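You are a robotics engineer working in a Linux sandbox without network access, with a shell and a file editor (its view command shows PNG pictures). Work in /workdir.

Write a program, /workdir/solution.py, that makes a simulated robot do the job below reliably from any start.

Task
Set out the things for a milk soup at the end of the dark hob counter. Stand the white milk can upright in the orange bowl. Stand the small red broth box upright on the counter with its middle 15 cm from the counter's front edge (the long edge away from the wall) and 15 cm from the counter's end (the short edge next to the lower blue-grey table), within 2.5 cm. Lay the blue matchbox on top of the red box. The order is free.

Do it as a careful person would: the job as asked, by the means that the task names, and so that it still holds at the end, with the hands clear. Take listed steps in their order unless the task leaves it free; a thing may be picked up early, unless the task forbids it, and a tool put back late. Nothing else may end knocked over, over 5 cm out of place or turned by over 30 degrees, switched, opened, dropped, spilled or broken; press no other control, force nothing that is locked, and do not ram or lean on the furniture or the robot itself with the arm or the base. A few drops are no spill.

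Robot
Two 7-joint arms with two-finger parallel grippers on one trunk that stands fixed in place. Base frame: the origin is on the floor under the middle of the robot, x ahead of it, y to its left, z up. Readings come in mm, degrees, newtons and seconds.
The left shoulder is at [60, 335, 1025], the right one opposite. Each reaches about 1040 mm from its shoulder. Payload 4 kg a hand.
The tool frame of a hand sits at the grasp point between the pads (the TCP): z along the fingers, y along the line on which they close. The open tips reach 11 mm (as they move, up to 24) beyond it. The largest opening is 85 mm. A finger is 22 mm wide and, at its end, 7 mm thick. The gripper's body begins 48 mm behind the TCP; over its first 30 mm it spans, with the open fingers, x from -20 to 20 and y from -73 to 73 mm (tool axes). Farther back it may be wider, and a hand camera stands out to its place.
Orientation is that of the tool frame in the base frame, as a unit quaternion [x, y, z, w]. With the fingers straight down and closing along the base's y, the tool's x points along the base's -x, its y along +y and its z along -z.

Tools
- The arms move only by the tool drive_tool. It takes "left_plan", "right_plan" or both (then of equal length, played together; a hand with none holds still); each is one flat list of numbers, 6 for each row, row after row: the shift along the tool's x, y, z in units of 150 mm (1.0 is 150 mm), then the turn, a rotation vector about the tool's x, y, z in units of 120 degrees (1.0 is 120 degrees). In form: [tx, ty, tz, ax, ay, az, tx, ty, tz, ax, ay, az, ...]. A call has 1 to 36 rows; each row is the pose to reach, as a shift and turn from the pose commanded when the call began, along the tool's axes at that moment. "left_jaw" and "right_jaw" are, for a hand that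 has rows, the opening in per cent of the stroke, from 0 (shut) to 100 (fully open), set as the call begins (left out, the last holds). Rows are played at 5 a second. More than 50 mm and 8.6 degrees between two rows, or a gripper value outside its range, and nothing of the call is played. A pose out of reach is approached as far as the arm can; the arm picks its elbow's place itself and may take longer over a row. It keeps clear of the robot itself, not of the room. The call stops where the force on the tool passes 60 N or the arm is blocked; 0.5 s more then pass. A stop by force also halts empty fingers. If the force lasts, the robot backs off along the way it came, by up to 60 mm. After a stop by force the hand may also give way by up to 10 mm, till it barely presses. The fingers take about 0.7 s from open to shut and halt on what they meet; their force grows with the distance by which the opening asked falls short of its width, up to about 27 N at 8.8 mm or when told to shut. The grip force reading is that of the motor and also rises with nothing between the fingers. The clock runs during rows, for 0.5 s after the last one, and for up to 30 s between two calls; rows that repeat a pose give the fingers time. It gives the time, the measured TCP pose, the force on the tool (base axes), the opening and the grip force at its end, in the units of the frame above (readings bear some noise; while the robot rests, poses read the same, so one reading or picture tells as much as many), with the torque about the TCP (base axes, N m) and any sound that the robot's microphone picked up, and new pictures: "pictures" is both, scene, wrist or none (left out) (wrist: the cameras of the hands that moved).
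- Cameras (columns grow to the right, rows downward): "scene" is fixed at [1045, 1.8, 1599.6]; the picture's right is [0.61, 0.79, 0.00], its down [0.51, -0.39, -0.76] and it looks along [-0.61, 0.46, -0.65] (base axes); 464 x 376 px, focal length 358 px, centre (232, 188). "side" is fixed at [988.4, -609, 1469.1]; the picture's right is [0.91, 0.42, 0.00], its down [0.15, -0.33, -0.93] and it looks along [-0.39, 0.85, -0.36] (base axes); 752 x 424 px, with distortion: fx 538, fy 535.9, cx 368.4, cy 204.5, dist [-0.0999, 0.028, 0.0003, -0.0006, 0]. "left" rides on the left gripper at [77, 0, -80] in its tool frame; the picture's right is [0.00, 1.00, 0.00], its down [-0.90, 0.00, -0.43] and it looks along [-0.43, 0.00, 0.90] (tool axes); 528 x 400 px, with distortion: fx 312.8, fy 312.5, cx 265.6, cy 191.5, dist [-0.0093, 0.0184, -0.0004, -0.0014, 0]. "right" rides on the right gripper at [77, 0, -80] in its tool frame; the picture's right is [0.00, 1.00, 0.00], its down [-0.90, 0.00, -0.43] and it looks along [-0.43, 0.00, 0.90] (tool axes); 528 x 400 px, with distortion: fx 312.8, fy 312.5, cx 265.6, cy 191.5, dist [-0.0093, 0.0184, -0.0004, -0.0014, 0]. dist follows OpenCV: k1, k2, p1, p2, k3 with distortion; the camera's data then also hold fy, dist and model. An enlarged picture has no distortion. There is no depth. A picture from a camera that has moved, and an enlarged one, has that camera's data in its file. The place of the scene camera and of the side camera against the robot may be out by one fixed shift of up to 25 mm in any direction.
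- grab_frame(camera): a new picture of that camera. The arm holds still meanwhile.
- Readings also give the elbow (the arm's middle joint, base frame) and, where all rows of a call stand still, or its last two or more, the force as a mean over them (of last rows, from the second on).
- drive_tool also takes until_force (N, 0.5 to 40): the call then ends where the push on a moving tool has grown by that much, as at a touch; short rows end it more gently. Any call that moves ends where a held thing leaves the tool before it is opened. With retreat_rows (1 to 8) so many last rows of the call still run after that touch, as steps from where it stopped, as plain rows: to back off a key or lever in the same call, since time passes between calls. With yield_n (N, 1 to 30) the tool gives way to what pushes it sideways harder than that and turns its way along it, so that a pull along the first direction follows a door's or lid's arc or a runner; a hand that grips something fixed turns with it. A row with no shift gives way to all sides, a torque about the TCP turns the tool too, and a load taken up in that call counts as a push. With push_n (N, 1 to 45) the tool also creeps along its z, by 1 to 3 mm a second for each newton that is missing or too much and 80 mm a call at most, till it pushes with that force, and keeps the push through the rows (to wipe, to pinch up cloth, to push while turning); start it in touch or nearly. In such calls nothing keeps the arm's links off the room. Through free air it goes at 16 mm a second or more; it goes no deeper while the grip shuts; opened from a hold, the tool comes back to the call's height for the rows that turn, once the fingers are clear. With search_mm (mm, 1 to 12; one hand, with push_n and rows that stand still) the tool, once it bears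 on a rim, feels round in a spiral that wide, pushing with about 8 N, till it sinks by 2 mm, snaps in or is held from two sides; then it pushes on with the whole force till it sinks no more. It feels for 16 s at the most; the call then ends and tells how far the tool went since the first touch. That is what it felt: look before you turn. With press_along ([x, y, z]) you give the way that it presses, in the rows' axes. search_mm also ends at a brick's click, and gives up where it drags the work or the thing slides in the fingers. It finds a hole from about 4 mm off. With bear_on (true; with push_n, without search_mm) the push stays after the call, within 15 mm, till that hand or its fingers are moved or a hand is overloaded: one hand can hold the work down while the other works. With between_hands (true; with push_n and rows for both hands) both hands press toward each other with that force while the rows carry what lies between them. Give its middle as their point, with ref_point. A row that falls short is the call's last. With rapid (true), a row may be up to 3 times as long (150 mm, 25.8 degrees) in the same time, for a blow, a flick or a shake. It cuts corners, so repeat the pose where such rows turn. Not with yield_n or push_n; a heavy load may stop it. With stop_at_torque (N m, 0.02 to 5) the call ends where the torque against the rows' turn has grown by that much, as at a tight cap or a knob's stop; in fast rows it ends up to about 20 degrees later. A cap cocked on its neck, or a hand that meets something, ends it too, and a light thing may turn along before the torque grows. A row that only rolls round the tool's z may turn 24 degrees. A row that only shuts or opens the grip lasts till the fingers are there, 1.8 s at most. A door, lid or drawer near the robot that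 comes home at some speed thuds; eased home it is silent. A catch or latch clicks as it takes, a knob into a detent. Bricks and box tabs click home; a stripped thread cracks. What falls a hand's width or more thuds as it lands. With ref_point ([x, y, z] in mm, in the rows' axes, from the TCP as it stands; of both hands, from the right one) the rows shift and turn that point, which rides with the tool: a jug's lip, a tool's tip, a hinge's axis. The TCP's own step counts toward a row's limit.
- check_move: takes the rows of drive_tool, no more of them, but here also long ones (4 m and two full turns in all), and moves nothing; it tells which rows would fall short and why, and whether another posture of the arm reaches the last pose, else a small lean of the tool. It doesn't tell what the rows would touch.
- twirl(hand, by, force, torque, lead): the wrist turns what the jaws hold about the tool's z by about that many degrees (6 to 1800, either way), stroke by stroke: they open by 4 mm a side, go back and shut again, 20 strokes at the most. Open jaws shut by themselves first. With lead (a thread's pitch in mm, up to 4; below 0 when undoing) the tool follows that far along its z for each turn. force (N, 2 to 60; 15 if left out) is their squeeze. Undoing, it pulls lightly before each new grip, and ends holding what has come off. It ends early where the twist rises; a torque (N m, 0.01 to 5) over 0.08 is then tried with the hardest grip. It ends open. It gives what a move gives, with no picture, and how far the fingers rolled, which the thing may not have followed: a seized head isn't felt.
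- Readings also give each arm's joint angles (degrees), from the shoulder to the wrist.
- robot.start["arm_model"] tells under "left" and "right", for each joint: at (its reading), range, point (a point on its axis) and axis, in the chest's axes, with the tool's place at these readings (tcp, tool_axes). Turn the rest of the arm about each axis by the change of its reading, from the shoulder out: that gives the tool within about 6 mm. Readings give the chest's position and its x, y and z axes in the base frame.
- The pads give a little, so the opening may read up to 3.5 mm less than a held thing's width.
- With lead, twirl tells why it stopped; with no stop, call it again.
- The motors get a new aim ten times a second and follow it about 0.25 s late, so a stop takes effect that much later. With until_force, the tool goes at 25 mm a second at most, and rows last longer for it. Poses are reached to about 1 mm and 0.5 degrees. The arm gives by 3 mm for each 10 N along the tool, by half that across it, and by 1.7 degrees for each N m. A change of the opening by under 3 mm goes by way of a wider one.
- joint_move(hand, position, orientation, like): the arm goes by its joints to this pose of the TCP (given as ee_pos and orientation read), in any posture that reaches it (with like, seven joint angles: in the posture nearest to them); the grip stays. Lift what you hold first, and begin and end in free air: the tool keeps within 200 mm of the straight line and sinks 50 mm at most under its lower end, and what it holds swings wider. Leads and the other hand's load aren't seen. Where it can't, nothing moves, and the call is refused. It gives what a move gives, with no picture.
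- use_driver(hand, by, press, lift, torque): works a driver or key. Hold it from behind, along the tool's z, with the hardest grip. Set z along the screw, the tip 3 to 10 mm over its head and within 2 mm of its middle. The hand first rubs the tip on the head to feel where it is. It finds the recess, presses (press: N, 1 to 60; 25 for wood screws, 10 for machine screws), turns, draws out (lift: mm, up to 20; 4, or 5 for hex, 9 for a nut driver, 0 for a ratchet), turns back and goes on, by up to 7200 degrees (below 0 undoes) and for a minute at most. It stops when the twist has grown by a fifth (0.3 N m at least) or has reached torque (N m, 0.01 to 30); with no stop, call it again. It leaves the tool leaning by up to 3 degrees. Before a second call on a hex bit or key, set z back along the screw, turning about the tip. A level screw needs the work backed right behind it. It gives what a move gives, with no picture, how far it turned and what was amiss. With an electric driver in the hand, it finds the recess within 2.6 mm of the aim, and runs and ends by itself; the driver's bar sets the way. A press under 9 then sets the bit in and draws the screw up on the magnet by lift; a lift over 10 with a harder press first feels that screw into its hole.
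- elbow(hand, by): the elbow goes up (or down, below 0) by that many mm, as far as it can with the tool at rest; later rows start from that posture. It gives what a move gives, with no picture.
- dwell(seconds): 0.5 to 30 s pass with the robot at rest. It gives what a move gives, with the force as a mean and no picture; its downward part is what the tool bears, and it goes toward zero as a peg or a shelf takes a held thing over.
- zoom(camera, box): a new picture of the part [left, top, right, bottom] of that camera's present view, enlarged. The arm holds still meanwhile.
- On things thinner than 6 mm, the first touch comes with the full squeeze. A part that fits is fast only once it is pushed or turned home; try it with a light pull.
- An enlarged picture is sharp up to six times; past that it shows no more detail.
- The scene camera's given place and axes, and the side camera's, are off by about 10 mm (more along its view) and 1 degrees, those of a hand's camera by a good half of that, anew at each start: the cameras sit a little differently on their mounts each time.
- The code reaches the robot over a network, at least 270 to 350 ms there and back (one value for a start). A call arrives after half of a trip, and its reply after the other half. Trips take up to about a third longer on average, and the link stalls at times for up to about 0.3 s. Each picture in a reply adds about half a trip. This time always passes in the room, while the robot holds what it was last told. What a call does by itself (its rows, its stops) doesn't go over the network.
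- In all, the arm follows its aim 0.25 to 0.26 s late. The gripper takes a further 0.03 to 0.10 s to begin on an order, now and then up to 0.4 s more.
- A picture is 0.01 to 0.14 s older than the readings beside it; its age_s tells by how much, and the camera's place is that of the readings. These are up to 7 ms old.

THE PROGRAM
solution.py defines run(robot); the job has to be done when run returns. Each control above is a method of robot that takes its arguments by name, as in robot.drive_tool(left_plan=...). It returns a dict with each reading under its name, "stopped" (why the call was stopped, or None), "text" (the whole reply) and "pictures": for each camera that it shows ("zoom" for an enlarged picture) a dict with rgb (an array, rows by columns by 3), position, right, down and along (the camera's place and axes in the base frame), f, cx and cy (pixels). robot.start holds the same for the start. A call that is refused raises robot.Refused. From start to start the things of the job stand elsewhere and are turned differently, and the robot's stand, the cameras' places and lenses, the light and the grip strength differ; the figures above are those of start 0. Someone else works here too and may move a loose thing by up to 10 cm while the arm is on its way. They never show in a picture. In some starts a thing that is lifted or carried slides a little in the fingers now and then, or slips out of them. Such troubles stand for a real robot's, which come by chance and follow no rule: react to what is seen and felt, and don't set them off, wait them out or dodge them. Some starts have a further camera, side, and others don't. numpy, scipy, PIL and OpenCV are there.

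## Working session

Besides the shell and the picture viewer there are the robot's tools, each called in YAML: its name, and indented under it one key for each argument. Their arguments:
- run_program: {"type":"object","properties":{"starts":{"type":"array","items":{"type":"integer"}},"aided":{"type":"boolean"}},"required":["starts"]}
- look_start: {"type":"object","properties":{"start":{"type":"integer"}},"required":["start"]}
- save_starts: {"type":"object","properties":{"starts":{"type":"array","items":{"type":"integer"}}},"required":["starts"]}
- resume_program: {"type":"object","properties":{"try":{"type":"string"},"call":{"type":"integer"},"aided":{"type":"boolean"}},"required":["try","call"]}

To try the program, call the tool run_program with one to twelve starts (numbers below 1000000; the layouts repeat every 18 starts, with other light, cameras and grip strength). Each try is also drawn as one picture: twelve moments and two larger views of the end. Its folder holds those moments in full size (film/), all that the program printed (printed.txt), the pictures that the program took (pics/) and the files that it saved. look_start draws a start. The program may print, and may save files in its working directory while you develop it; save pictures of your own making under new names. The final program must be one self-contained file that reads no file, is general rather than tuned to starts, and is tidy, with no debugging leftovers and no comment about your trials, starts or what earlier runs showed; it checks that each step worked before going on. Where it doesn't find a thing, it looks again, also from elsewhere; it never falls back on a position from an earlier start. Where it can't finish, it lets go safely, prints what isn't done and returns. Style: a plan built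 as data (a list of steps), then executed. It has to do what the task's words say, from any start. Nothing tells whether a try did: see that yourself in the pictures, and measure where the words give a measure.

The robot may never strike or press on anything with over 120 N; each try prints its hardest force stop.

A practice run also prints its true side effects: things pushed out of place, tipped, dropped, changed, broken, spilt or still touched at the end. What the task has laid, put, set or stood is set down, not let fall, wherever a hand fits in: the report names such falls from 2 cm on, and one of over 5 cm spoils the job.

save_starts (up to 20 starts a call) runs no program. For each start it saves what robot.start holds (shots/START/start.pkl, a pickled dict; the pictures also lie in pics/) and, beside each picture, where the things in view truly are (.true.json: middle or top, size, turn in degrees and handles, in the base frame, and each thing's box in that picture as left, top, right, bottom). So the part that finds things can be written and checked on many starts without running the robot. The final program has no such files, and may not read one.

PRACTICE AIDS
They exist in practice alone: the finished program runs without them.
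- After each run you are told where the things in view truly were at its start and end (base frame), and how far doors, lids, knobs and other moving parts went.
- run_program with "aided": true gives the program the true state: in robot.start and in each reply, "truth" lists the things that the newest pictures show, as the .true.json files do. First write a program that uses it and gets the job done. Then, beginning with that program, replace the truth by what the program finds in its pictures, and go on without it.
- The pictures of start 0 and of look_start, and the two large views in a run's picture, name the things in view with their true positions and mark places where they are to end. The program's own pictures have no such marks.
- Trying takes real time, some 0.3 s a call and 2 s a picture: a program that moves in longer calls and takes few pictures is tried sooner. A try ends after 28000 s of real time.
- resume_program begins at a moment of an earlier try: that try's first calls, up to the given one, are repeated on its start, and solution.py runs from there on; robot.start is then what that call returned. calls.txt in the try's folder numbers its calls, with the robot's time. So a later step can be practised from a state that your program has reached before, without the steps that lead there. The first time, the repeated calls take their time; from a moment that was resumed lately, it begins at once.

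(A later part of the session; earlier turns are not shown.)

```bash
cd /workdir; cat dev/parts/3_corner.py dev/parts/4_arms.py
```

```text
# ---------------------------------------------------------------- the counter's corner

MAP_CELL, MAP_CELLS = 3.0, 520
MAP_MIDDLE = np.array([550.0, 0.0, 0.0])
GOOD_SUPPORT = 0.3
ROBOT_FRONT = 240.0  # no counter can begin nearer to the robot's middle than this


def map_frame(yaw, level):
    """The pose of the first cell of a square map of the work area that is turned by yaw."""
    half = MAP_CELL * (MAP_CELLS - 1) / 2
    return shift(MAP_MIDDLE + UP * level) @ turn("z", yaw) @ shift((-half, -half, 0))


def map_cells():
    steps = np.arange(MAP_CELLS) * MAP_CELL
    return np.dstack([*np.meshgrid(steps, steps), np.zeros((MAP_CELLS, MAP_CELLS))])


def edge_map(view, level, things):
    """Per cell: the doubled direction of the edge that a view shows there, and whether it is seen."""
    pixels, depth = view.project(carried(map_frame(0, level), map_cells()))
    nearest = view.sample(view.depth_map(things), pixels, cv2.INTER_NEAREST)
    seen = np.float32(ndimage.binary_erosion(nearest > depth, iterations=2))
    top = view.sample(cv2.GaussianBlur(view.logs, (0, 0), 1.2 if view.camera in HANDS else 0.7), pixels)
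    return np.moveaxis(edge_directions(top, 0.8, 0.03), 2, 0) * seen, seen


def best_corner(views, level, things):
    """The counter frame whose two edges the views agree on best, and each edge's support from 0 to 1.

    Edges of the floor, the table or the robot lie lower, so different views put them in different cells.
    """
    sums = squares = count = 0
    for view in views:
        direction, seen = edge_map(view, level, things)
        sums, squares, count = sums + direction, squares + direction[:, None] * direction, count + seen
    pairs = count * (count - 0.9)  # a view paired with itself counts a tenth
    agreement = (sums[:, None] * sums - 0.9 * squares) / np.maximum(pairs, 0.1)
    trust = pairs / (pairs + 1)
    cells, run = map_cells(), int(FREE_LENGTH / MAP_CELL)
    places = np.array([place(pose) for pose in things.values()])

    def along(values, axis):
        return ndimage.uniform_filter1d(values, run, axis, mode="constant", origin=-(run // 2))

    def judge(yaw):
        frame, doubled = map_frame(yaw, level), np.float32(turn("z", 2 * yaw)[:2, 0])
        to_map = (np.linalg.inv(map_frame(0, level)) @ frame)[:2, [0, 1, 3]] / (1, 1, MAP_CELL)
        agreed = np.einsum("i,j,ij...", doubled, doubled, agreement).clip(0)
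        layers = np.dstack([agreed * np.sign(np.einsum("i,i...", doubled, sums)), trust])
        edges, weight = cv2.split(cv2.warpAffine(layers, to_map, trust.shape, flags=cv2.WARP_INVERSE_MAP | 1))
        front, end = (along(((sign * edges).clip(0) - 0.1) * weight, axis) for axis, sign in enumerate((1, -1)))
        inside = seen_from(frame, places)[:, :2]
        lowest = np.maximum(inside.max(0) - (COUNTER_DEPTH + 40, FREE_LENGTH + 120),
                            (seen_from(frame, np.zeros(3))[0] + ROBOT_FRONT, -np.inf))
        possible = ((cells[..., :2] > lowest) & (cells[..., :2] < inside.min(0))).all(2)
        scores = np.where(possible, front + end, -1)
        best = np.unravel_index(scores.argmax(), scores.shape)
        support = [0.1 + line[best] / max(along(weight, axis)[best], 0.25) for axis, line in enumerate((front, end))]
        return scores[best], frame @ shift(cells[best]), support

    rough = max((judge(yaw)[0], yaw) for yaw in np.arange(-90, 90, 1.5))[1]
    return max((judge(rough + more) for more in np.arange(-1, 1.1, 0.25)), key=lambda found: found[0])[1:]


# ---------------------------------------------------------------- the arms

def to_state(pose):
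    """Place, lean of the fingers from straight down (a rotation vector) and heading of a tool."""
    fingers = pose[..., :3, 2]
    lean = unit(np.cross(-UP, fingers)) * np.degrees(np.arccos(np.clip(-fingers[..., 2:], -1, 1)))
    heading = bearing((swing(-lean) @ pose)[..., :3, 0])
    return np.concatenate([place(pose), lean, heading[..., None]], -1)


def from_state(state):
    return shift(state[..., :3]) @ swing(state[..., 3:6]) @ turn("z", state[..., 6]) @ FINGERS_DOWN


def timed(states, step):
    """One state for each row along a path, starting and ending gently."""
    change = np.diff(states, axis=0)
    effort = np.maximum(length(change[:, :3]) / step, (length(change[:, 3:6]) + np.abs(change[:, 6])) / 7.5)
    run = np.r_[0, np.cumsum(effort + 1e-6)]
    count = int(np.ceil(run[-1])) + 3
    speeds = np.minimum(1, np.minimum(np.arange(1, count + 1), np.arange(count, 0, -1)) * 0.4)
    moments = np.cumsum(speeds) / speeds.sum() * run[-1]
    return np.transpose([np.interp(moments, run, column) for column in states.T])


class Arms:
    """The robot's readings, cameras and plain moves."""

    def __init__(self, robot):
        self.robot, self.readings, self.mounts = robot, robot.start, {}
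        self.fixed_cameras = [c for c in ("scene", "side") if c in robot.start["pictures"]]
        chest = np.array(robot.start["chest position"])
        self.shoulders = {hand: chest + (60, 335 * SIDE[hand], 0) for hand in HANDS}
        self.eyes = {hand: np.linalg.inv(self.pose(hand)) @ camera_pose(robot.start["pictures"][hand])
                     for hand in HANDS}

    def pose(self, hand):
        turned = Rotation.from_quat(self.readings[hand + "_orientation"]).as_rotvec(degrees=True)
        return shift(self.readings[hand + "_ee_pos"]) @ swing(turned)

    def gap(self, hand):
        return int(np.clip(round(self.readings[hand + "_finger_gap"]), 0, STROKE))

    def balls(self, camera):
        """Balls (x, y, z, radius) that cover the parts of the robot that may block a camera's view."""
        parts = []
        for hand in HANDS:
            tool, elbow = self.pose(hand), self.readings[hand + "_elbow"]
            if hand == camera:
                parts.append((carried(tool, finger_points(self.gap(hand))), 5))
            else:
                wrist = carried(tool, -UP[None] * WRIST_TO_TCP)[0]
                parts += [(carried(tool, hand_points(self.gap(hand))), 16),
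                          (np.linspace(self.shoulders[hand], elbow, 12), 55), (np.linspace(elbow, wrist, 10), 55)]
        return np.vstack([np.c_[points, np.full(len(points), radius)] for points, radius in parts])

    def view(self, camera):
        picture = self.robot.grab_frame(camera=camera)["pictures"][camera]
        return View(camera, picture, self.mounts, self.balls(camera))

    def strain(self, hand, tools):
        """How awkward these tool poses are for an arm: 0 is easy, from OUT_OF_REACH on they won't do."""
        fingers = tools[..., :3, 2]
        wrist = place(tools) - WRIST_TO_TCP * fingers - self.shoulders[hand]
        span, outward = length(wrist), unit(wrist)
        along = np.minimum((UPPER_ARM ** 2 - FOREARM ** 2 + span ** 2) / (2 * span), UPPER_ARM)[..., None]
        elbow = outward * along + unit(UP - outward * outward[..., 2:]) * np.sqrt(UPPER_ARM ** 2 - along ** 2)
        bend = np.degrees(np.arccos(np.clip(np.sum(unit(wrist - elbow) * fingers, -1), -1, 1)))
        lean = 90 - np.degrees(np.arctan2(elbow[..., 2], np.sum(elbow * unit(wrist * (1, 1, 0)), -1)))
        twist = np.abs(wrap(to_state(tools)[..., 6] - bearing(wrist)))
        across, from_trunk = -SIDE[hand] * tools[..., 1, 3], length(tools[..., :2, 3])
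        limits = ((span, 650, 725), (span, 390, 330), (bend, 98, 116), (bend, 30, 8),
                  (lean, 18, -22), (twist, 90, 160), (across, 280, 380), (from_trunk, 350, 270))
        return OUT_OF_REACH * sum(ramp(*limit) ** 3 for limit in limits) + (twist / 150) ** 2

    def winding(self, hand):
        """How far the joints that roll the arm have drifted: at 1 little play is left before their stops."""
        return np.max(np.abs(self.readings[hand + "_joint angles"][:5:2]) / (130, 80, 110))

    def unwind(self, hand, tool):
        try:
            self.readings = self.robot.joint_move(hand=hand, position=place(tool).tolist(), like=PARKED_JOINTS,
                                                  orientation=Rotation.from_matrix(tool[:3, :3]).as_quat().tolist())
        except self.robot.Refused as refusal:
            print(f"The {hand} arm keeps its posture: {refusal}")

    def line(self, hand, goal):
        """States from the tool's present pose to a goal, with the wrist never turned past its stop."""
        ends = to_state(np.array([self.pose(hand), goal]))
        outward = bearing(ends[:, :3] - self.shoulders[hand])
        twists = np.array([-SIDE[hand] * self.readings[hand + "_joint angles"][6], 0])
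        if abs(wrap(ends[1, 6] - ends[0, 6])) < 10:
            twists[1] = twists[0]
        ends[:, 6] = outward + twists + wrap(ends[:, 6] - outward - twists)
        return np.linspace(*ends, int(length(ends[1, :3] - ends[0, :3]) / 15 + np.ptp(ends[:, 6]) / 15) + 3)

    def drive(self, hand, states, step, opening=None, touch=None, settle=2):
        """Follows a path; tells whether it ended early at a touch of that many newtons."""
        poses = from_state(timed(states, step))
        poses = np.vstack([poses] + [poses[-1:]] * settle)
        options = {} if opening is None else {hand + "_jaw": float(min(100, 100 * opening / STROKE))}
        options.update({} if touch is None else {"until_force": touch})
        origin = self.pose(hand)
        for part in np.array_split(poses, max(len(poses) // 36, int(np.ptp(states[:, 6]) / 170)) + 1):
            moves = np.linalg.inv(origin) @ part
            rows = np.c_[place(moves) / 150, Rotation.from_matrix(moves[:, :3, :3]).as_rotvec(degrees=True) / 120]
            try:
                self.readings = self.robot.drive_tool(**{hand + "_plan": rows.ravel().tolist()}, **options)
            except self.robot.Refused as refusal:
                raise Setback(f"a move was refused: {refusal}")
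            stopped = self.readings["stopped"]
            if stopped and touch and "as was asked" in stopped:
                return True
            if stopped:
                raise Setback(f"the {hand} hand was stopped: {stopped}")
            origin = part[-1]
        return False

    def check_arrival(self, hand, goal):
        distance, angle = apart(self.pose(hand), goal)
        if distance > 8 or angle > 4:
            raise Setback(f"the {hand} hand fell short by {distance:.0f} mm and {angle:.0f} degrees")

    def move(self, hand, goal, step, **options):
        touched = self.drive(hand, self.line(hand, goal), step, **options)
        if not touched:
            self.check_arrival(hand, goal)
        return touched

    def set_jaws(self, hand, opening):
        self.move(hand, self.pose(hand), 1, opening=opening)
```

```bash
cd /workdir; cat dev/parts/5_plan.py
```

```text
# ---------------------------------------------------------------- what is where

class Load:
    """A thing in a hand. `tool` is the tool's pose in the thing's frame; it leaves `grip` if the thing slides."""

    def __init__(self, name, move, marks, refuge):
        self.name, self.hand, self.width, self.marks = name, move.hand, move.width, marks
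        self.grip = self.tool = move.tool
        self.refuge = refuge  # a pose in which it can safely be set down
        self.label, self.sag = KINDS[name].label, SAG_SHARE * KINDS[name].size[2]

    def points(self, tools):
        return carried(tools @ np.linalg.inv(self.tool), skin(self.name))


def body(tools, load=None):
    """Points on a hand in these poses and on its load."""
    if not load:
        return carried(tools, hand_points(int(STROKE)))
    return np.concatenate([carried(tools, hand_points(load.width)), load.points(tools)], -2)


class Kitchen:
    """Where the counter and the things are believed to be."""

    def __init__(self):
        self.level, self.counter, self.things = USUAL_WORKTOP, None, {}

    def without(self, name):
        return {other: pose for other, pose in self.things.items() if other != name}

    def is_news(self, name, pose, beyond):
        known = self.things.get(name)
        return known is None or mismatch(name, known, pose) > beyond or known[:3, 2] @ pose[:3, 2] < 0

    def on_counter(self, point, onto_hob=150):
        if self.counter is None:
            return 200 < point[0] < 1150 and abs(point[1]) < 850
        x, y, _ = seen_from(self.counter, point)
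        return -20 < x < COUNTER_DEPTH + 20 and -20 < y < FREE_LENGTH + onto_hob

    def counter_places(self, xs, ys):
        return carried(self.counter, np.array(list(itertools.product(xs, ys, [0.0]))))

    def wall_room(self, points):
        if self.counter is None:
            return np.full(points.shape[:-2], np.inf)
        return COUNTER_DEPTH - seen_from(self.counter, points)[..., 0].max(-1)

    def room(self, points, ignoring=None):
        """How far each set of points stays from the things, the hob and what stands past the end."""
        distances = [distance_to(name, pose, points) for name, pose in self.without(ignoring).items()]
        if self.counter is not None:
            _, y, z = np.moveaxis(seen_from(self.counter, points), -1, 0)
            distances += [np.maximum(z - HOB_HEIGHT, FREE_LENGTH - y), np.maximum(z - TABLE_CLUTTER, y + 40)]
        return np.min(distances, (0, -1)) if distances else np.full(points.shape[:-2], np.inf)

    def lifts_to_clear(self, tools, load):
        """How far a hand in each of these poses, with its load if any, must rise to pass safely."""
        points = body(tools, load)
        lifts = np.maximum(self.level + (CARRY_HEIGHT if load else SAFE_HEIGHT) - points[..., 2].min(1), 0)
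        if load:
            points = np.hstack([points, load.points(tools) - UP * load.sag])
        tight = np.ones(len(points), bool)
        while tight.any():
            tight[tight] = self.room(points[tight] + UP * lifts[tight, None, None], load and load.name) < CARRY_MARGIN
            lifts += 6 * tight
        return lifts

    def seat(self, where):
        """The middle of the surface that is to carry a thing."""
        if where == "spot":
            return self.counter @ shift((*SPOT, 0))
        pose = self.things[where]
        height = BOWL_FLOOR - half_height(where, pose) if where == "bowl" else half_height(where, pose)
        return shift(place(pose) + UP * height) @ turn("z", bearing(pose[:3, 0]))

    def goals(self, name, where):
        """The poses in which a thing may end there."""
        turns = turn("z", (0, 180) if name == "match" else range(0, 360, 15))
        return self.seat(where) @ shift(UP * half_size(name)[2]) @ turns

    def rests_on(self, name, where, within):
        if name not in self.things or where not in self.things and where != "spot":
            return False
        pose = self.things[name]
        offset = place(pose) - UP * half_height(name, pose) - place(self.seat(where))
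        return length(offset[:2]) < within and abs(offset[2]) < 6

    def in_place(self, name, where):
        return self.rests_on(name, where, TOLERANCE[where]) and self.things[name][2, 2] > 0.98

    def free_places(self, name):
        """Poses in which a thing can be set down for the time being, well away from all else.

        They come in groups by attitude, from upright to the way the thing lies now.
        """
        spot, now = place(self.seat("spot")), attitude(self.things[name])
        points = [point for point in self.counter_places(range(100, 451, 70), range(90, 400, 70))
                  if name == "broth" or length(point - spot) > 120]
        points.sort(key=lambda point: -min(self.room(point[None] + UP * 50, name), 130))
        groups = [[np.eye(4)]]
        if now[2, 2] < -0.5:  # what lies upside down is turned over in two halves
            groups.append(turn("x", (90, -90)))
        if now[2, 2] < 0.98:
            groups.append([now])
        return [np.array([resting(name, shift(point) @ turn("z", heading) @ rest, self.level)
                          for point in points[:5] for heading in range(0, 360, 30) for rest in group])
                for group in groups]

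    def cover(self, view, name, level):
        """A view's depth map of all that can hide a thing that rests on this level."""
        return view.depth_map({other: pose for other, pose in self.without(name).items()
                               if pose[2, 3] + half_height(other, pose) > level + 5})

    def find_in(self, view, name, near=None, reach=100):
        """A thing's best fit in a view: where it was, where its colour shows, or around a point."""
        if KINDS[name].colour:
            lift = UP * half_size(name)[2]
            seeds = [point - lift for point in patches(view, name, self.level + lift[2]) if self.on_counter(point)]
            seeds, span = seeds[:4], 30
        else:  # the can is known by its round outline alone, so the hob with its rings is left out
            seeds = np.r_[near[:2], self.level] + grid(FLAT, reach, 100)
            seeds, span = [seed for seed in seeds if self.on_counter(seed, onto_hob=0)], 48
        fits = search(view, name, seeds, self.cover(view, name, self.level), rest_attitudes(name), span)
        if CARRIERS.get(name) in self.things:
            seat = place(self.seat(CARRIERS[name]))
            fits += search(view, name, [seat], self.cover(view, name, seat[2]), [np.eye(4)], 18)
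        fits = [fit._replace(score=fit.score - 0.1 * (abs(fit.pose[2, 2]) < 0.98)) for fit in fits]
        known = self.things.get(name)
        if known is not None:
            fit = refine(view, name, known, self.cover(view, name, underside(name, known)))
            fits.append(fit._replace(score=fit.score + 0.03))
        fits = [fit._replace(score=fit.score - stray_colour(view, name, fit.pose)) for fit in fits if fit.seen > 0.15]
        if not fits:
            return NOT_FOUND
        fit = max(fits, key=lambda f: f.score)
        cover = self.cover(view, name, underside(name, fit.pose))
        return fit._replace(pose=right_way_up(view, name, fit.pose, fit.pose if known is None else known, cover))

    def still_there(self, view, name):
        """False when a view shows that a thing is no longer where it was."""
        known = self.things[name]
        fit = best_nearby(view, name, known, self.cover(view, name, self.level), 2, ZERO, NO_TURN)
        if fit.seen < 0.3 or fit.match > SURE_MATCH:
            return True
        fit = self.find_in(view, name, place(known), reach=0)
        return fit.match > FAINT_MATCH and length(place(fit.pose) - place(known)) < 12

    def notice_changes(self, view, besides=None):
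        """Follows the coloured things that a view shows clearly in a new place."""
        for name in COLOURED:
            if name != besides:
                fit = self.find_in(view, name)
                if fit.score > 0.5 and fit.seen > 0.7 and self.is_news(name, fit.pose, 8):
                    self.things[name] = fit.pose


# ---------------------------------------------------------------- choosing how to hold and move

Grips = namedtuple("Grips", "tool width cost")  # tool: the tool's pose in the thing's frame
Move = namedtuple("Move", "hand tool width goal")


def opening_for(width):
    return int(min(width + 18, STROKE))


def hover(tools):
    """The pose from which the fingers go in, and to which they back out."""
    return shift(UP * 35) @ tools @ shift(-UP * 50)


@lru_cache
def grips(name):
    """All ways to hold a thing with the palm clear of it, each with a cost for being less secure."""
    half = half_size(name)
    found = []
    if name == "can":
        sides, twins = [np.eye(4)], turn("z", range(0, 360, 15))
        offsets = [(along, 0, 3) for along in range(-32, 33, 4)]
    else:
        sides, twins = [np.eye(4), turn("z", 90), turn("x", 90)], None
        offsets = itertools.product([0], range(-18, 19, 9), np.arange(0, 38, 1.5))
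    along, aside, back = np.transpose(list(offsets))
    for side in sides:
        width = int(2 * half @ np.abs(side[:3, 1]).round())
        pitches = turn("y", np.arange(0, 360, 7.5 if name == "can" else 10))[:, None]
        tools = (shift(UP * along[:, None]) @ side @ pitches @ shift(np.c_[aside, 0 * aside, -back])).reshape(-1, 4, 4)
        palm = np.vstack([block((-20, -30, -52), (20, 30, -48), 10), block((58, -18, -90), (108, 18, -70), 19)])
        pad = block((-11, 0, -24), (11, 0, 9), 3) + UP * finger_advance(width)
        if name == "can":
            cost = np.abs(np.tile(along, len(pitches))) / 10
        else:
            cover = ramp(distance_to(name, np.eye(4), carried(tools, pad)), 1.5, -1.5).mean(1)
            lever = np.abs(np.tile(aside, len(pitches)))
            cost = np.where(cover > 0.15, 0.8 / (cover + 0.01) + lever / 7 + width / 20, np.inf)
        usable = np.isfinite(cost) & (distance_to(name, np.eye(4), carried(tools, palm)).min(1) > 5)
        for twin in twins if name == "can" else side @ turn("z", (0, 180)) @ side.T:
            found.append((twin @ tools[usable], np.full(usable.sum(), width), cost[usable]))
    return Grips(*(np.concatenate(column) for column in zip(*found)))


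class Planner:
    """Chooses poses and paths that the arms reach and that keep clear of everything."""

    def __init__(self, arms, kitchen):
        self.arms, self.kitchen = arms, kitchen
        self.failed = []  # tool poses of moves that went wrong; others are tried first

    def look_pose(self, hand, target, distance, slant, roll):
        """The easiest tool pose from which the hand's camera sees a target beyond the fingers."""
        outward = bearing(target - self.arms.shoulders[hand])
        swerve, more_slant, farther = np.transpose(list(itertools.product(
            (0, -20, 20, -45, 45, -70, 70), range(-30, 41, 10), (0, 40, 90))))
        sights = shift(target) @ turn("z", outward + swerve) @ turn("y", -slant - more_slant) @ FINGERS_DOWN
        eyes = sights @ shift(-UP * (distance + farther)[:, None]) @ turn("z", 90 + roll) @ turn("x", -12)
        tools = eyes @ np.linalg.inv(self.arms.eyes[hand])
        points = body(tools)
        clear = (points[..., 2].min(1) > self.kitchen.level + SAFE_HEIGHT - 10) & (self.kitchen.wall_room(points) > 25)
        costs = self.arms.strain(hand, tools) + np.abs(swerve) / 20 + np.abs(more_slant) / 8 + farther / 30
        costs = np.where(clear, costs, np.inf)
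        return costs.min(), tools[costs.argmin()]

    def route(self, hand, goal, load=None):
        """A path to a goal: over all things when empty; with a load low, around them and to just above the goal."""
        line, kitchen = self.arms.line(hand, goal), self.kitchen
        bow = np.outer(np.sin(np.linspace(0, np.pi, len(line))), unit(np.cross(UP, line[-1, :3] - line[0, :3])))
        options = []
        for detour in (0, -60, 60, -120, 120, -180, 180):
            path = line + np.c_[bow * detour, np.zeros((len(line), 4))]
            if load:
                path[:, 2] = line[:, 2].min()
            lifts = ndimage.maximum_filter1d(kitchen.lifts_to_clear(from_state(path), load), 3)
            path[:, 2] += lifts
            cost = abs(detour) / 8 + lifts.mean() + 3 * self.arms.strain(hand, from_state(path)).max()
            cost += 10 * max(0, 10 - kitchen.wall_room(body(from_state(path), load)).min())
            if load:
                cost += 3 * max(0, 70 - seen_from(kitchen.counter, path[:, :3])[:, :2].min())
            options.append((cost, path))
            if cost < 10:
                break
        path = np.vstack([line[:1], min(options, key=lambda option: option[0])[1], line[-1:]])
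        if load:
            path[-1, 2] = min(path[-2, 2], path[-1, 2] + load.sag + 8)
        return path

    def stopover(self, load, goal):
        """The last place on the way to a goal where a load could be set down, if there is one."""
        kitchen, name = self.kitchen, load.name
        for point in np.linspace(place(goal), place(kitchen.things[name]), 25):
            pose = resting(name, shift(point) @ attitude(goal), kitchen.level)
            tool = pose @ load.tool
            if (kitchen.room(load.points(tool), name) > 30 and self.crowding(name, tool, load.width) < 1
                    and self.arms.strain(load.hand, tool) < OUT_OF_REACH):
                return pose
        return None

    def reach_costs(self, hand, pose, holds):
        """Per grip: how hard it is for this hand to hold a thing in this pose."""
        costs = np.full(len(holds.cost), np.inf)
        rise = pose[2] @ holds.tool
        tilt = np.degrees(np.arccos(np.clip(-rise[:, 2], -1, 1)))
        tips = rise[:, 2] * (11 + finger_advance(holds.width)) - 11 * np.abs(rise[:, 0])
        lowest = rise[:, 3] + np.minimum(tips, (rise[:, :3] @ HAND_CORNERS.T).min(1))
        fit = (np.abs(rise[:, 1]) < 0.1) & (tilt < 81) & (rise[:, 0] > -0.55) & (lowest > self.kitchen.level + 2.5)
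        if fit.any():
            tools = pose @ holds.tool[fit]
            strain = np.maximum(self.arms.strain(hand, tools), self.arms.strain(hand, hover(tools)))
            costs[fit] = np.where(strain < OUT_OF_REACH, strain + tilt[fit] / 35 - np.minimum(rise[fit, 0], 0), np.inf)
            for tool in self.failed:
                distance, angle = apart(tools, tool)
                costs[fit] += 1.5 * (distance < 25) * (angle < 20)
        return costs

    def crowding(self, name, tool, width):
        """A cost for how near the hand comes to anything else as it goes in and shuts."""
        points = np.vstack([carried(tool, hand_points(width)),
                            *carried(np.linspace(tool, hover(tool), 4), hand_points(opening_for(width)))])
        room = min(self.kitchen.room(points, name), self.kitchen.wall_room(points))
        if room < 2 or points[:, 2].min() < self.kitchen.level + 2:
            return np.inf
        return 10 * ramp(room, 14, 2) ** 2

    def best_move(self, name, goals, hand_costs, goal_costs=0):
        """The best hand, grip and goal to bring a thing to one of the goals."""
        start, holds, hands = self.kitchen.things[name], grips(name), list(hand_costs)
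        picks = np.array([hand_costs[hand] + holds.cost + self.reach_costs(hand, start, holds) for hand in hands])
        usable = np.isfinite(picks).any(0)
        holds = Grips(*(column[usable] for column in holds))
        costs = np.array([[self.reach_costs(hand, goal, holds) for hand in hands] for goal in goals]) + picks[:, usable]
        costs += np.reshape(goal_costs, (-1, 1, 1))

        @lru_cache(None)
        def crowding(goal, grip):
            return self.crowding(name, (start if goal is None else goals[goal]) @ holds.tool[grip], holds.width[grip])

        best, least = None, np.inf
        for index in np.argsort(costs, axis=None):
            goal, hand, grip = np.unravel_index(index, costs.shape)
            cost = costs[goal, hand, grip]
            if cost >= least or crowding.cache_info().currsize > (600 if best else 4000):
                break
            cost += crowding(None, grip)
            if cost < least and cost + crowding(goal, grip) < least:
                least = cost + crowding(goal, grip)
                best = Move(hands[hand], holds.tool[grip], holds.width[grip], goals[goal])
        return best

    def onward_costs(self, name, stages, goals, hand):
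        """Per stage: how hard it is for this hand to bring a thing from there to one of the goals."""
        holds = grips(name)
        ends = np.array([self.reach_costs(hand, goal, holds) for goal in goals]) + holds.cost

        @lru_cache(None)
        def finish(grip):
            return min(ends[goal, grip] + self.crowding(name, goals[goal] @ holds.tool[grip], holds.width[grip])
                       for goal in ends[:, grip].argsort()[:3])

        def onward(stage):
            starts = self.reach_costs(hand, stage, holds)
            for grip in (starts + ends.min(0)).argsort()[:30]:
                if np.isfinite(starts[grip]) and np.isfinite(finish(grip)):
                    crowding = self.crowding(name, stage @ holds.tool[grip], holds.width[grip])
                    if np.isfinite(crowding):
                        return starts[grip] + crowding + finish(grip)
            return np.inf

        return [onward(stage) for stage in stages]

    def move_by_stage(self, name, goals, hand_costs):
        """A move to a free place from which a new grip leads on toward the goals."""
        for stages in self.kitchen.free_places(name):
            onward = np.min([self.onward_costs(name, stages, goals, hand) for hand in hand_costs], 0)
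            move = self.best_move(name, stages, hand_costs, onward)
            if move:
                return move
            goals = stages
        return None
```

```bash
cd /workdir; head -c 29000 dev/parts/6_job.py
```

```text
# ---------------------------------------------------------------- the steps

class Job:
    """Each step of the plan is a method that returns once its result has been seen to hold."""

    def __init__(self, robot):
        self.arms, self.kitchen = Arms(robot), Kitchen()
        self.planner = Planner(self.arms, self.kitchen)
        self.hands, self.out = list(HANDS), list(HANDS)  # fit for work; not parked
        self.load = None
        self.set_by_hand, self.fresh_starts, self.lifts = set(), Counter(), 0
        self.calibration_views, self.dice = [], np.random.default_rng(0)

    # ---- getting about

    def travel(self, hand, goal, opening):
        for other in self.out[:]:
            if other != hand or self.arms.winding(hand) > 1:
                self.park(other)
        self.out = [hand]
        self.arms.drive(hand, self.planner.route(hand, goal), 38, opening=opening, settle=3)

    def park(self, hand):
        outward = shift(self.arms.shoulders[hand]) @ turn("z", 35 * SIDE[hand])
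        goal = outward @ shift((430, 0, 135)) @ FINGERS_DOWN
        self.arms.drive(hand, self.planner.route(hand, goal), 38)
        if self.arms.winding(hand) > 0.45:
            self.arms.unwind(hand, goal)
        self.out.remove(hand)

    def clear_hands(self):
        for hand in self.out[:]:
            self.park(hand)

    def hand_costs(self):
        """The hands that may be used; the one at work is preferred."""
        return {hand: 0.0 if hand in self.out else 1.5 for hand in self.hands}

    # ---- looking

    def look(self, target, distance, slant, roll, hands=None):
        """A hand camera's view of a point, or None if no hand can get one."""
        options = []
        for hand, extra in (hands or self.hand_costs()).items():
            cost, tool = self.planner.look_pose(hand, target, distance, slant, roll)
            options.append((cost + extra, hand, tool))
        cost, hand, tool = min(options, key=lambda option: option[0])
        if cost >= OUT_OF_REACH:
            return None
        self.travel(hand, tool, STROKE)
        return self.arms.view(hand)

    def spot_from_afar(self, views, name):
        """Where the fixed cameras seem to show a thing, the likeliest place first."""
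        middle = self.kitchen.counter_places([340], [250])[0] if name == "can" else None
        fits = [self.kitchen.find_in(view, name, middle, reach=300) for view in views]
        return [fit for fit in sorted(fits, key=lambda f: -f.score) if fit.match > 0.2]

    def leads(self, name):
        """Places to look for a thing, each with the wide looks to begin with."""
        known = [place(self.kitchen.things[name])] if name in self.kitchen.things else []
        for point in known:
            yield point, []
        self.clear_hands()
        for fit in self.spot_from_afar([self.arms.view(camera) for camera in self.arms.fixed_cameras], name):
            yield place(fit.pose), []
        for point in known:
            yield point, [(380, 0, 60)]
        for point in self.kitchen.counter_places((140, 340, 540), (110, 350)):
            yield point, [(400, 5, 0)]

    def locate(self, name):
        """Measures a thing's pose from close by, searching for it if it has gone.

        A pose other than the known one counts only once a look from another angle confirms it.
        """
        kitchen, doubt = self.kitchen, 7 if self.arms.mounts else 30
        for point, wide_looks in self.leads(name):
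            for way in wide_looks + CLOSE_LOOKS:
                view, wide = self.look(point, *way), way in wide_looks
                fit = kitchen.find_in(view, name, point, reach=200 if wide else 100) if view else NOT_FOUND
                if fit.match < (GOOD_MATCH if wide else FAINT_MATCH):
                    break
                if fit.match < GOOD_MATCH:
                    continue
                confirmed = not wide and not kitchen.is_news(name, fit.pose, doubt)
                kitchen.things[name], point = fit.pose, place(fit.pose)
                kitchen.notice_changes(view, besides=name)
                if confirmed:
                    return view
        raise Setback(f"the {KINDS[name].label} was not found")

    def find_things(self):
        """Rough places of the coloured things and of the counter, from the fixed cameras if they show them."""
        kitchen = self.kitchen
        views = [self.arms.view(camera) for camera in self.arms.fixed_cameras]
        for name in COLOURED:
            for fit in self.spot_from_afar(views, name)[:1]:
                kitchen.things[name] = resting(name, shift(place(fit.pose)), kitchen.level)
        if not kitchen.things:
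            views = [self.look(np.array([600, y, kitchen.level]), 420, 10, 0) for y in (-200, 100, 400)]
            views = [view for view in views if view]
            for view in views:
                kitchen.notice_changes(view)
        if not kitchen.things:
            raise Setback("none of the things is in view")
        kitchen.counter, _ = best_corner(views, kitchen.level, kitchen.things)

    def calibrate(self):
        """Sees the things from several sides to learn how the hand cameras sit."""
        kitchen = self.kitchen
        self.calibration_views += [self.locate(name) for name in ("bowl", "broth", "match")]
        for hand in sorted(HANDS, key=lambda hand: hand not in self.out):
            for name, *way in CALIBRATION_LOOKS:
                view = name in kitchen.things and self.look(place(kitchen.things[name]), *way, hands={hand: 0})
                if view:
                    kitchen.notice_changes(view)
                    self.calibration_views.append(view)
        for _ in range(2):
            self.fit_cameras(kitchen.level, doubt=3.0)

    def fit_cameras(self, level, doubt):
        kitchen = self.kitchen
        seen = [sighting for view in self.calibration_views for sighting in sightings(view, kitchen.things)]
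        if len(seen) < 8:
            raise Setback("too few clear views to calibrate the cameras")
        mounts, level, places, misses = adjust(seen, level, doubt)
        agreeing = {sighting[0] for sighting, miss in zip(seen, misses) if miss < 2.5}
        hands = [hand for hand in HANDS if sum(view.camera == hand for view in agreeing) >= 4]
        if not hands:
            raise Setback("the views from the hand cameras do not agree")
        self.hands, kitchen.level, kitchen.counter[2, 3] = hands, level, level
        self.arms.mounts.update(mounts)
        for name, pose in kitchen.things.items():
            offset = np.r_[places.get(name, pose[:2, 3]) - pose[:2, 3], 0]
            kitchen.things[name] = resting(name, shift(offset) @ pose, level)

    def find_corner(self):
        """Looks down at the counter's corner until fresh views show it where the earlier ones did.

        No look is repeated, since two views from one place would agree on edges at any height.
        """
        kitchen, spot, earlier = self.kitchen, shift((*SPOT, 0)), list(self.calibration_views)
        for repeat in range(3):
            expected, support = best_corner(earlier, kitchen.level, kitchen.things)
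            aim = expected if min(support) > GOOD_SUPPORT or repeat else kitchen.counter
            points = carried(aim, np.c_[CORNER_LOOKS + self.dice.uniform(-25, 25, (3, 2)), np.zeros(3)])
            roll = self.dice.uniform(-25, 25) * repeat
            fresh = [view for view in (self.look(point, 380, 0, roll) for point in points) if view]
            earlier += fresh
            if len(fresh) > 1:
                found, support = best_corner(fresh, kitchen.level, kitchen.things)
                if min(support) > GOOD_SUPPORT and apart(expected @ spot, found @ spot)[0] < 10:
                    kitchen.counter, _ = best_corner(earlier, kitchen.level, kitchen.things)
                    return
        raise Setback("the counter's corner was not found")

    def feel_counter(self):
        """Touches a bare place lightly with the shut fingers, to know the counter's height exactly."""
        kitchen, options = self.kitchen, []
        for point, (hand, extra) in itertools.product(kitchen.counter_places((100, 150, 220), (100, 150, 220)),
                                                      self.hand_costs().items()):
            tool = shift(point + UP * SHUT_TIPS) @ turn("z", bearing(point - self.arms.shoulders[hand])) @ FINGERS_DOWN
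            room = kitchen.room(carried(tool, hand_points(0)))
            options.append((extra + self.arms.strain(hand, tool) - min(room, 90) / 10, hand, tool))
        _, hand, tool = min(options, key=lambda option: option[0])
        self.travel(hand, shift(UP * 70) @ tool, 0)
        if not any(self.arms.move(hand, shift(UP * height) @ tool, step, touch=2.5, settle=0)
                   for height, step in ((12, 5), (-12, 1))):
            raise Setback("the fingers did not meet the counter")
        level = self.arms.pose(hand)[2, 3] - SHUT_TIPS
        self.arms.move(hand, shift(UP * 40) @ tool, 12)
        if abs(level - kitchen.level) > 11:
            raise Setback("the fingers met something other than the counter")
        self.fit_cameras(level, doubt=0.1)

    # ---- handling

    def check_load(self):
        load = self.load
        self.kitchen.things[load.name] = self.arms.pose(load.hand) @ np.linalg.inv(load.tool)
        if abs(self.arms.gap(load.hand) - load.width) > 6:
            raise Setback(f"the {load.label} slipped")

    def watch_load(self):
        """Takes a view of the load, notes if it has slid down in the fingers, and gives that view."""
        self.check_load()
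        load = self.load
        view, tool = self.arms.view(load.hand), self.arms.pose(load.hand)
        gripped = tool @ np.linalg.inv(load.grip)
        slide = load.marks.slide(view, gripped, tool)
        load.tool = np.linalg.inv(shift(slide) @ gripped) @ tool if slide[2] < -4 else load.grip
        self.check_load()
        return view

    def start_afresh(self, reason):
        """Breaks off a carry, unless that has been done too often with this thing."""
        self.fresh_starts[self.load.name] += 1
        if self.fresh_starts[self.load.name] <= FRESH_STARTS:
            raise Setback(reason)

    def check_grip(self):
        if apart(self.load.tool, self.load.grip)[0] > LONG_SLIDE:
            self.start_afresh(f"the {self.load.label} slid in the fingers")

    def pick(self, name, move):
        """Grips a thing and lifts it just off its ground; gives the hand camera's view."""
        kitchen, arms, hand = self.kitchen, self.arms, move.hand
        origin, label = kitchen.things[name], KINDS[name].label
        grasp = origin @ move.tool
        self.travel(hand, hover(grasp), opening_for(move.width))
        arms.check_arrival(hand, hover(grasp))
        if not kitchen.still_there(arms.view(hand), name):
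            raise Setback(f"the {label} has moved")
        if arms.move(hand, grasp, 5, touch=6):
            raise Setback(f"the fingers met something on the way to the {label}")
        if not kitchen.still_there(arms.view(hand), name):
            raise Setback(f"the {label} has moved")
        arms.set_jaws(hand, 0)
        if abs(arms.gap(hand) - move.width) > 4:
            arms.set_jaws(hand, opening_for(move.width))
            raise Setback(f"the fingers did not get hold of the {label}")
        view, gripped = arms.view(hand), arms.pose(hand) @ np.linalg.inv(move.tool)
        self.load = Load(name, move, Marks(view, name, gripped, kitchen.cover(view, name, kitchen.level)), origin)
        self.set_by_hand.discard(name)
        self.lifts += 1
        ways = UP * CARRY_HEIGHT + grid(FLAT, 0 if kitchen.rests_on(name, "bowl", 40) else 20, 10)
        room = np.minimum(kitchen.room(body(shift(ways) @ grasp, self.load), name), 4)
        arms.move(hand, shift(ways[np.argmax(room - length(ways) / 10)]) @ arms.pose(hand), 8)
        view = self.watch_load()
        self.check_grip()
        return view

    def bring_over(self, goal):
        """Carries the load to straight above a goal; gives the hand camera's view."""
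        hand = self.load.hand
        path = self.planner.route(hand, goal @ self.load.tool, self.load)
        self.arms.drive(hand, path, 20, settle=3)
        self.arms.check_arrival(hand, from_state(path[-1]))
        return self.watch_load()

    def lower(self, goal):
        """Lowers the load until it bears on something, which must be what is to carry it."""
        load, end = self.load, goal @ self.load.tool
        for height, step in ((10, 4.5), ((goal @ load.grip - end)[2, 3] - 9, 1.5)):
            touched = self.arms.move(load.hand, shift(UP * height) @ end, step, touch=3, settle=0)
            self.check_load()
            if touched:
                break
        else:
            raise Setback(f"nothing took the weight of the {load.label}")
        self.watch_load()
        early = (self.kitchen.things[load.name] - goal)[2, 3]
        if early > 14:
            raise Setback(f"the {load.label} met something {early:.0f} mm too high")

    def let_go(self, goal):
        load, self.load = self.load, None
        self.kitchen.things[load.name] = goal
        self.arms.set_jaws(load.hand, opening_for(load.width))
        self.arms.move(load.hand, hover(self.arms.pose(load.hand)), 12, settle=0)

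    def load_onto(self, name, move, carrier):
        """Brings a thing over its carrier, after a last look at both from beside it, where a fall is short."""
        kitchen, gone = self.kitchen, f"the {KINDS[carrier].label} has moved"
        before = self.spot_from_afar([self.arms.view("scene")], carrier)
        view = self.pick(name, move)
        stopover = self.planner.stopover(self.load, move.goal)
        if stopover is not None:
            view = self.bring_over(stopover)
            self.load.refuge = stopover
            self.check_grip()
        after = self.spot_from_afar([self.arms.view("scene")], carrier)
        shifted = any(new.match > 0.45 and apart(old.pose, new.pose)[0] > 30 for old in before for new in after)
        if shifted or not kitchen.still_there(view, carrier):
            self.start_afresh(gone)
        if not kitchen.still_there(self.bring_over(move.goal), carrier):
            self.start_afresh(gone)

    def transfer(self, name, move, where):
        """Picks a thing up and sets it down at the move's goal."""
        self.planner.failed += [self.kitchen.things[name] @ move.tool, move.goal @ move.tool]
        if where in KINDS:
            self.load_onto(name, move, where)
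        else:
            self.pick(name, move)
            self.bring_over(move.goal)
        self.lower(move.goal)
        self.let_go(move.goal)
        self.set_by_hand.add(name)
        self.planner.failed.clear()

    def next_move(self, name, where):
        """Which thing to move next so that this one gets to its place, how, and onto what."""
        kitchen, planner = self.kitchen, self.planner
        if name == "broth" and (kitchen.rests_on("match", "broth", 45) or kitchen.rests_on("match", "spot", 75)):
            self.locate("match")
            return "match", planner.best_move("match", kitchen.free_places("match")[-1], self.hand_costs()), None
        goals = kitchen.goals(name, where)
        move = planner.best_move(name, goals, self.hand_costs())
        if move:
            return name, move, where
        return name, planner.move_by_stage(name, goals, self.hand_costs()), None

    def put(self, name, where):
        """Brings a thing to its place, by way of free spots if no single grip will do."""
        for _ in range(MOVES):
            if where in KINDS:
                self.locate(where)
            self.locate(name)
            if name in self.set_by_hand and self.kitchen.in_place(name, where):
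                return
            thing, move, onto = self.next_move(name, where)
            if not move:
                raise Setback(f"there is no safe way to take the {KINDS[thing].label}")
            self.transfer(thing, move, onto)
        raise Setback(f"the {KINDS[name].label} does not stay in its place")

    def straight_below(self):
        """The pose in which the load would rest on the counter under the hand."""
        load = self.load
        middle = place(self.arms.pose(load.hand) @ np.linalg.inv(load.tool))
        return resting(load.name, shift(middle) @ attitude(self.kitchen.things[load.name]), self.kitchen.level)

    def still_loaded(self):
        """Whether a hand holds something; if that has fallen, notes where to look for it."""
        if self.load and self.arms.gap(self.load.hand) < 10:
            self.kitchen.things[self.load.name], self.load = self.straight_below(), None
        return bool(self.load)

    def recover(self):
        """Sets down what a hand may hold, in its refuge or else where it is, and takes the hand away."""
        if self.still_loaded() and length((self.straight_below() - self.load.refuge)[:2, 3]) > 8:
            try:
                self.bring_over(self.load.refuge)
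            except Setback as trouble:
                print("While taking it back:", trouble)
                self.load.refuge = self.straight_below()
        if self.still_loaded():
            try:
                self.lower(self.load.refuge)
            except Setback as trouble:
                print("While setting it down:", trouble)
            self.let_go(self.load.refuge)
        for hand in self.out:
            tool = self.arms.pose(hand)
            lack = self.kitchen.level + SAFE_HEIGHT - carried(tool, hand_points(self.arms.gap(hand)))[:, 2].min()
            if lack > 0:
                self.arms.drive(hand, self.arms.line(hand, shift(UP * lack) @ tool), 12)
        self.clear_hands()

    def attempt(self, step, *arguments):
        """Does one step, starting it afresh after a setback; tells whether it worked."""
        for number in range(TRIES):
            try:
                if number:
                    self.recover()
                getattr(self, step)(*arguments)
                return True
            except Setback as trouble:
                print(f"Setback in {' '.join((step, *arguments))}: {trouble}")
        try:
            self.recover()
        except Setback as trouble:
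            print("While letting go:", trouble)
        return False


def run(robot):
    job, undone = Job(robot), []
    if not all(job.attempt(*step) for step in PREPARATION):
        undone += TASK
    for _ in range(ROUNDS):  # the round in which nothing has to be lifted is the final check
        lifts = job.lifts
        for step in (step for step in TASK if step not in undone):
            lacks_carrier = any(step[2] == earlier[1] for earlier in undone)
            if lacks_carrier or not job.attempt(*step):
                undone.append(step)
        if job.lifts == lifts:
            break
    undone += [step for step in FINISH if not job.attempt(*step)]
    for step in undone:
        print("Not done:", *step)
    if not undone:
        print("Done: the can stands in the bowl, the broth box on its spot and the matchbox lies on top.")
```

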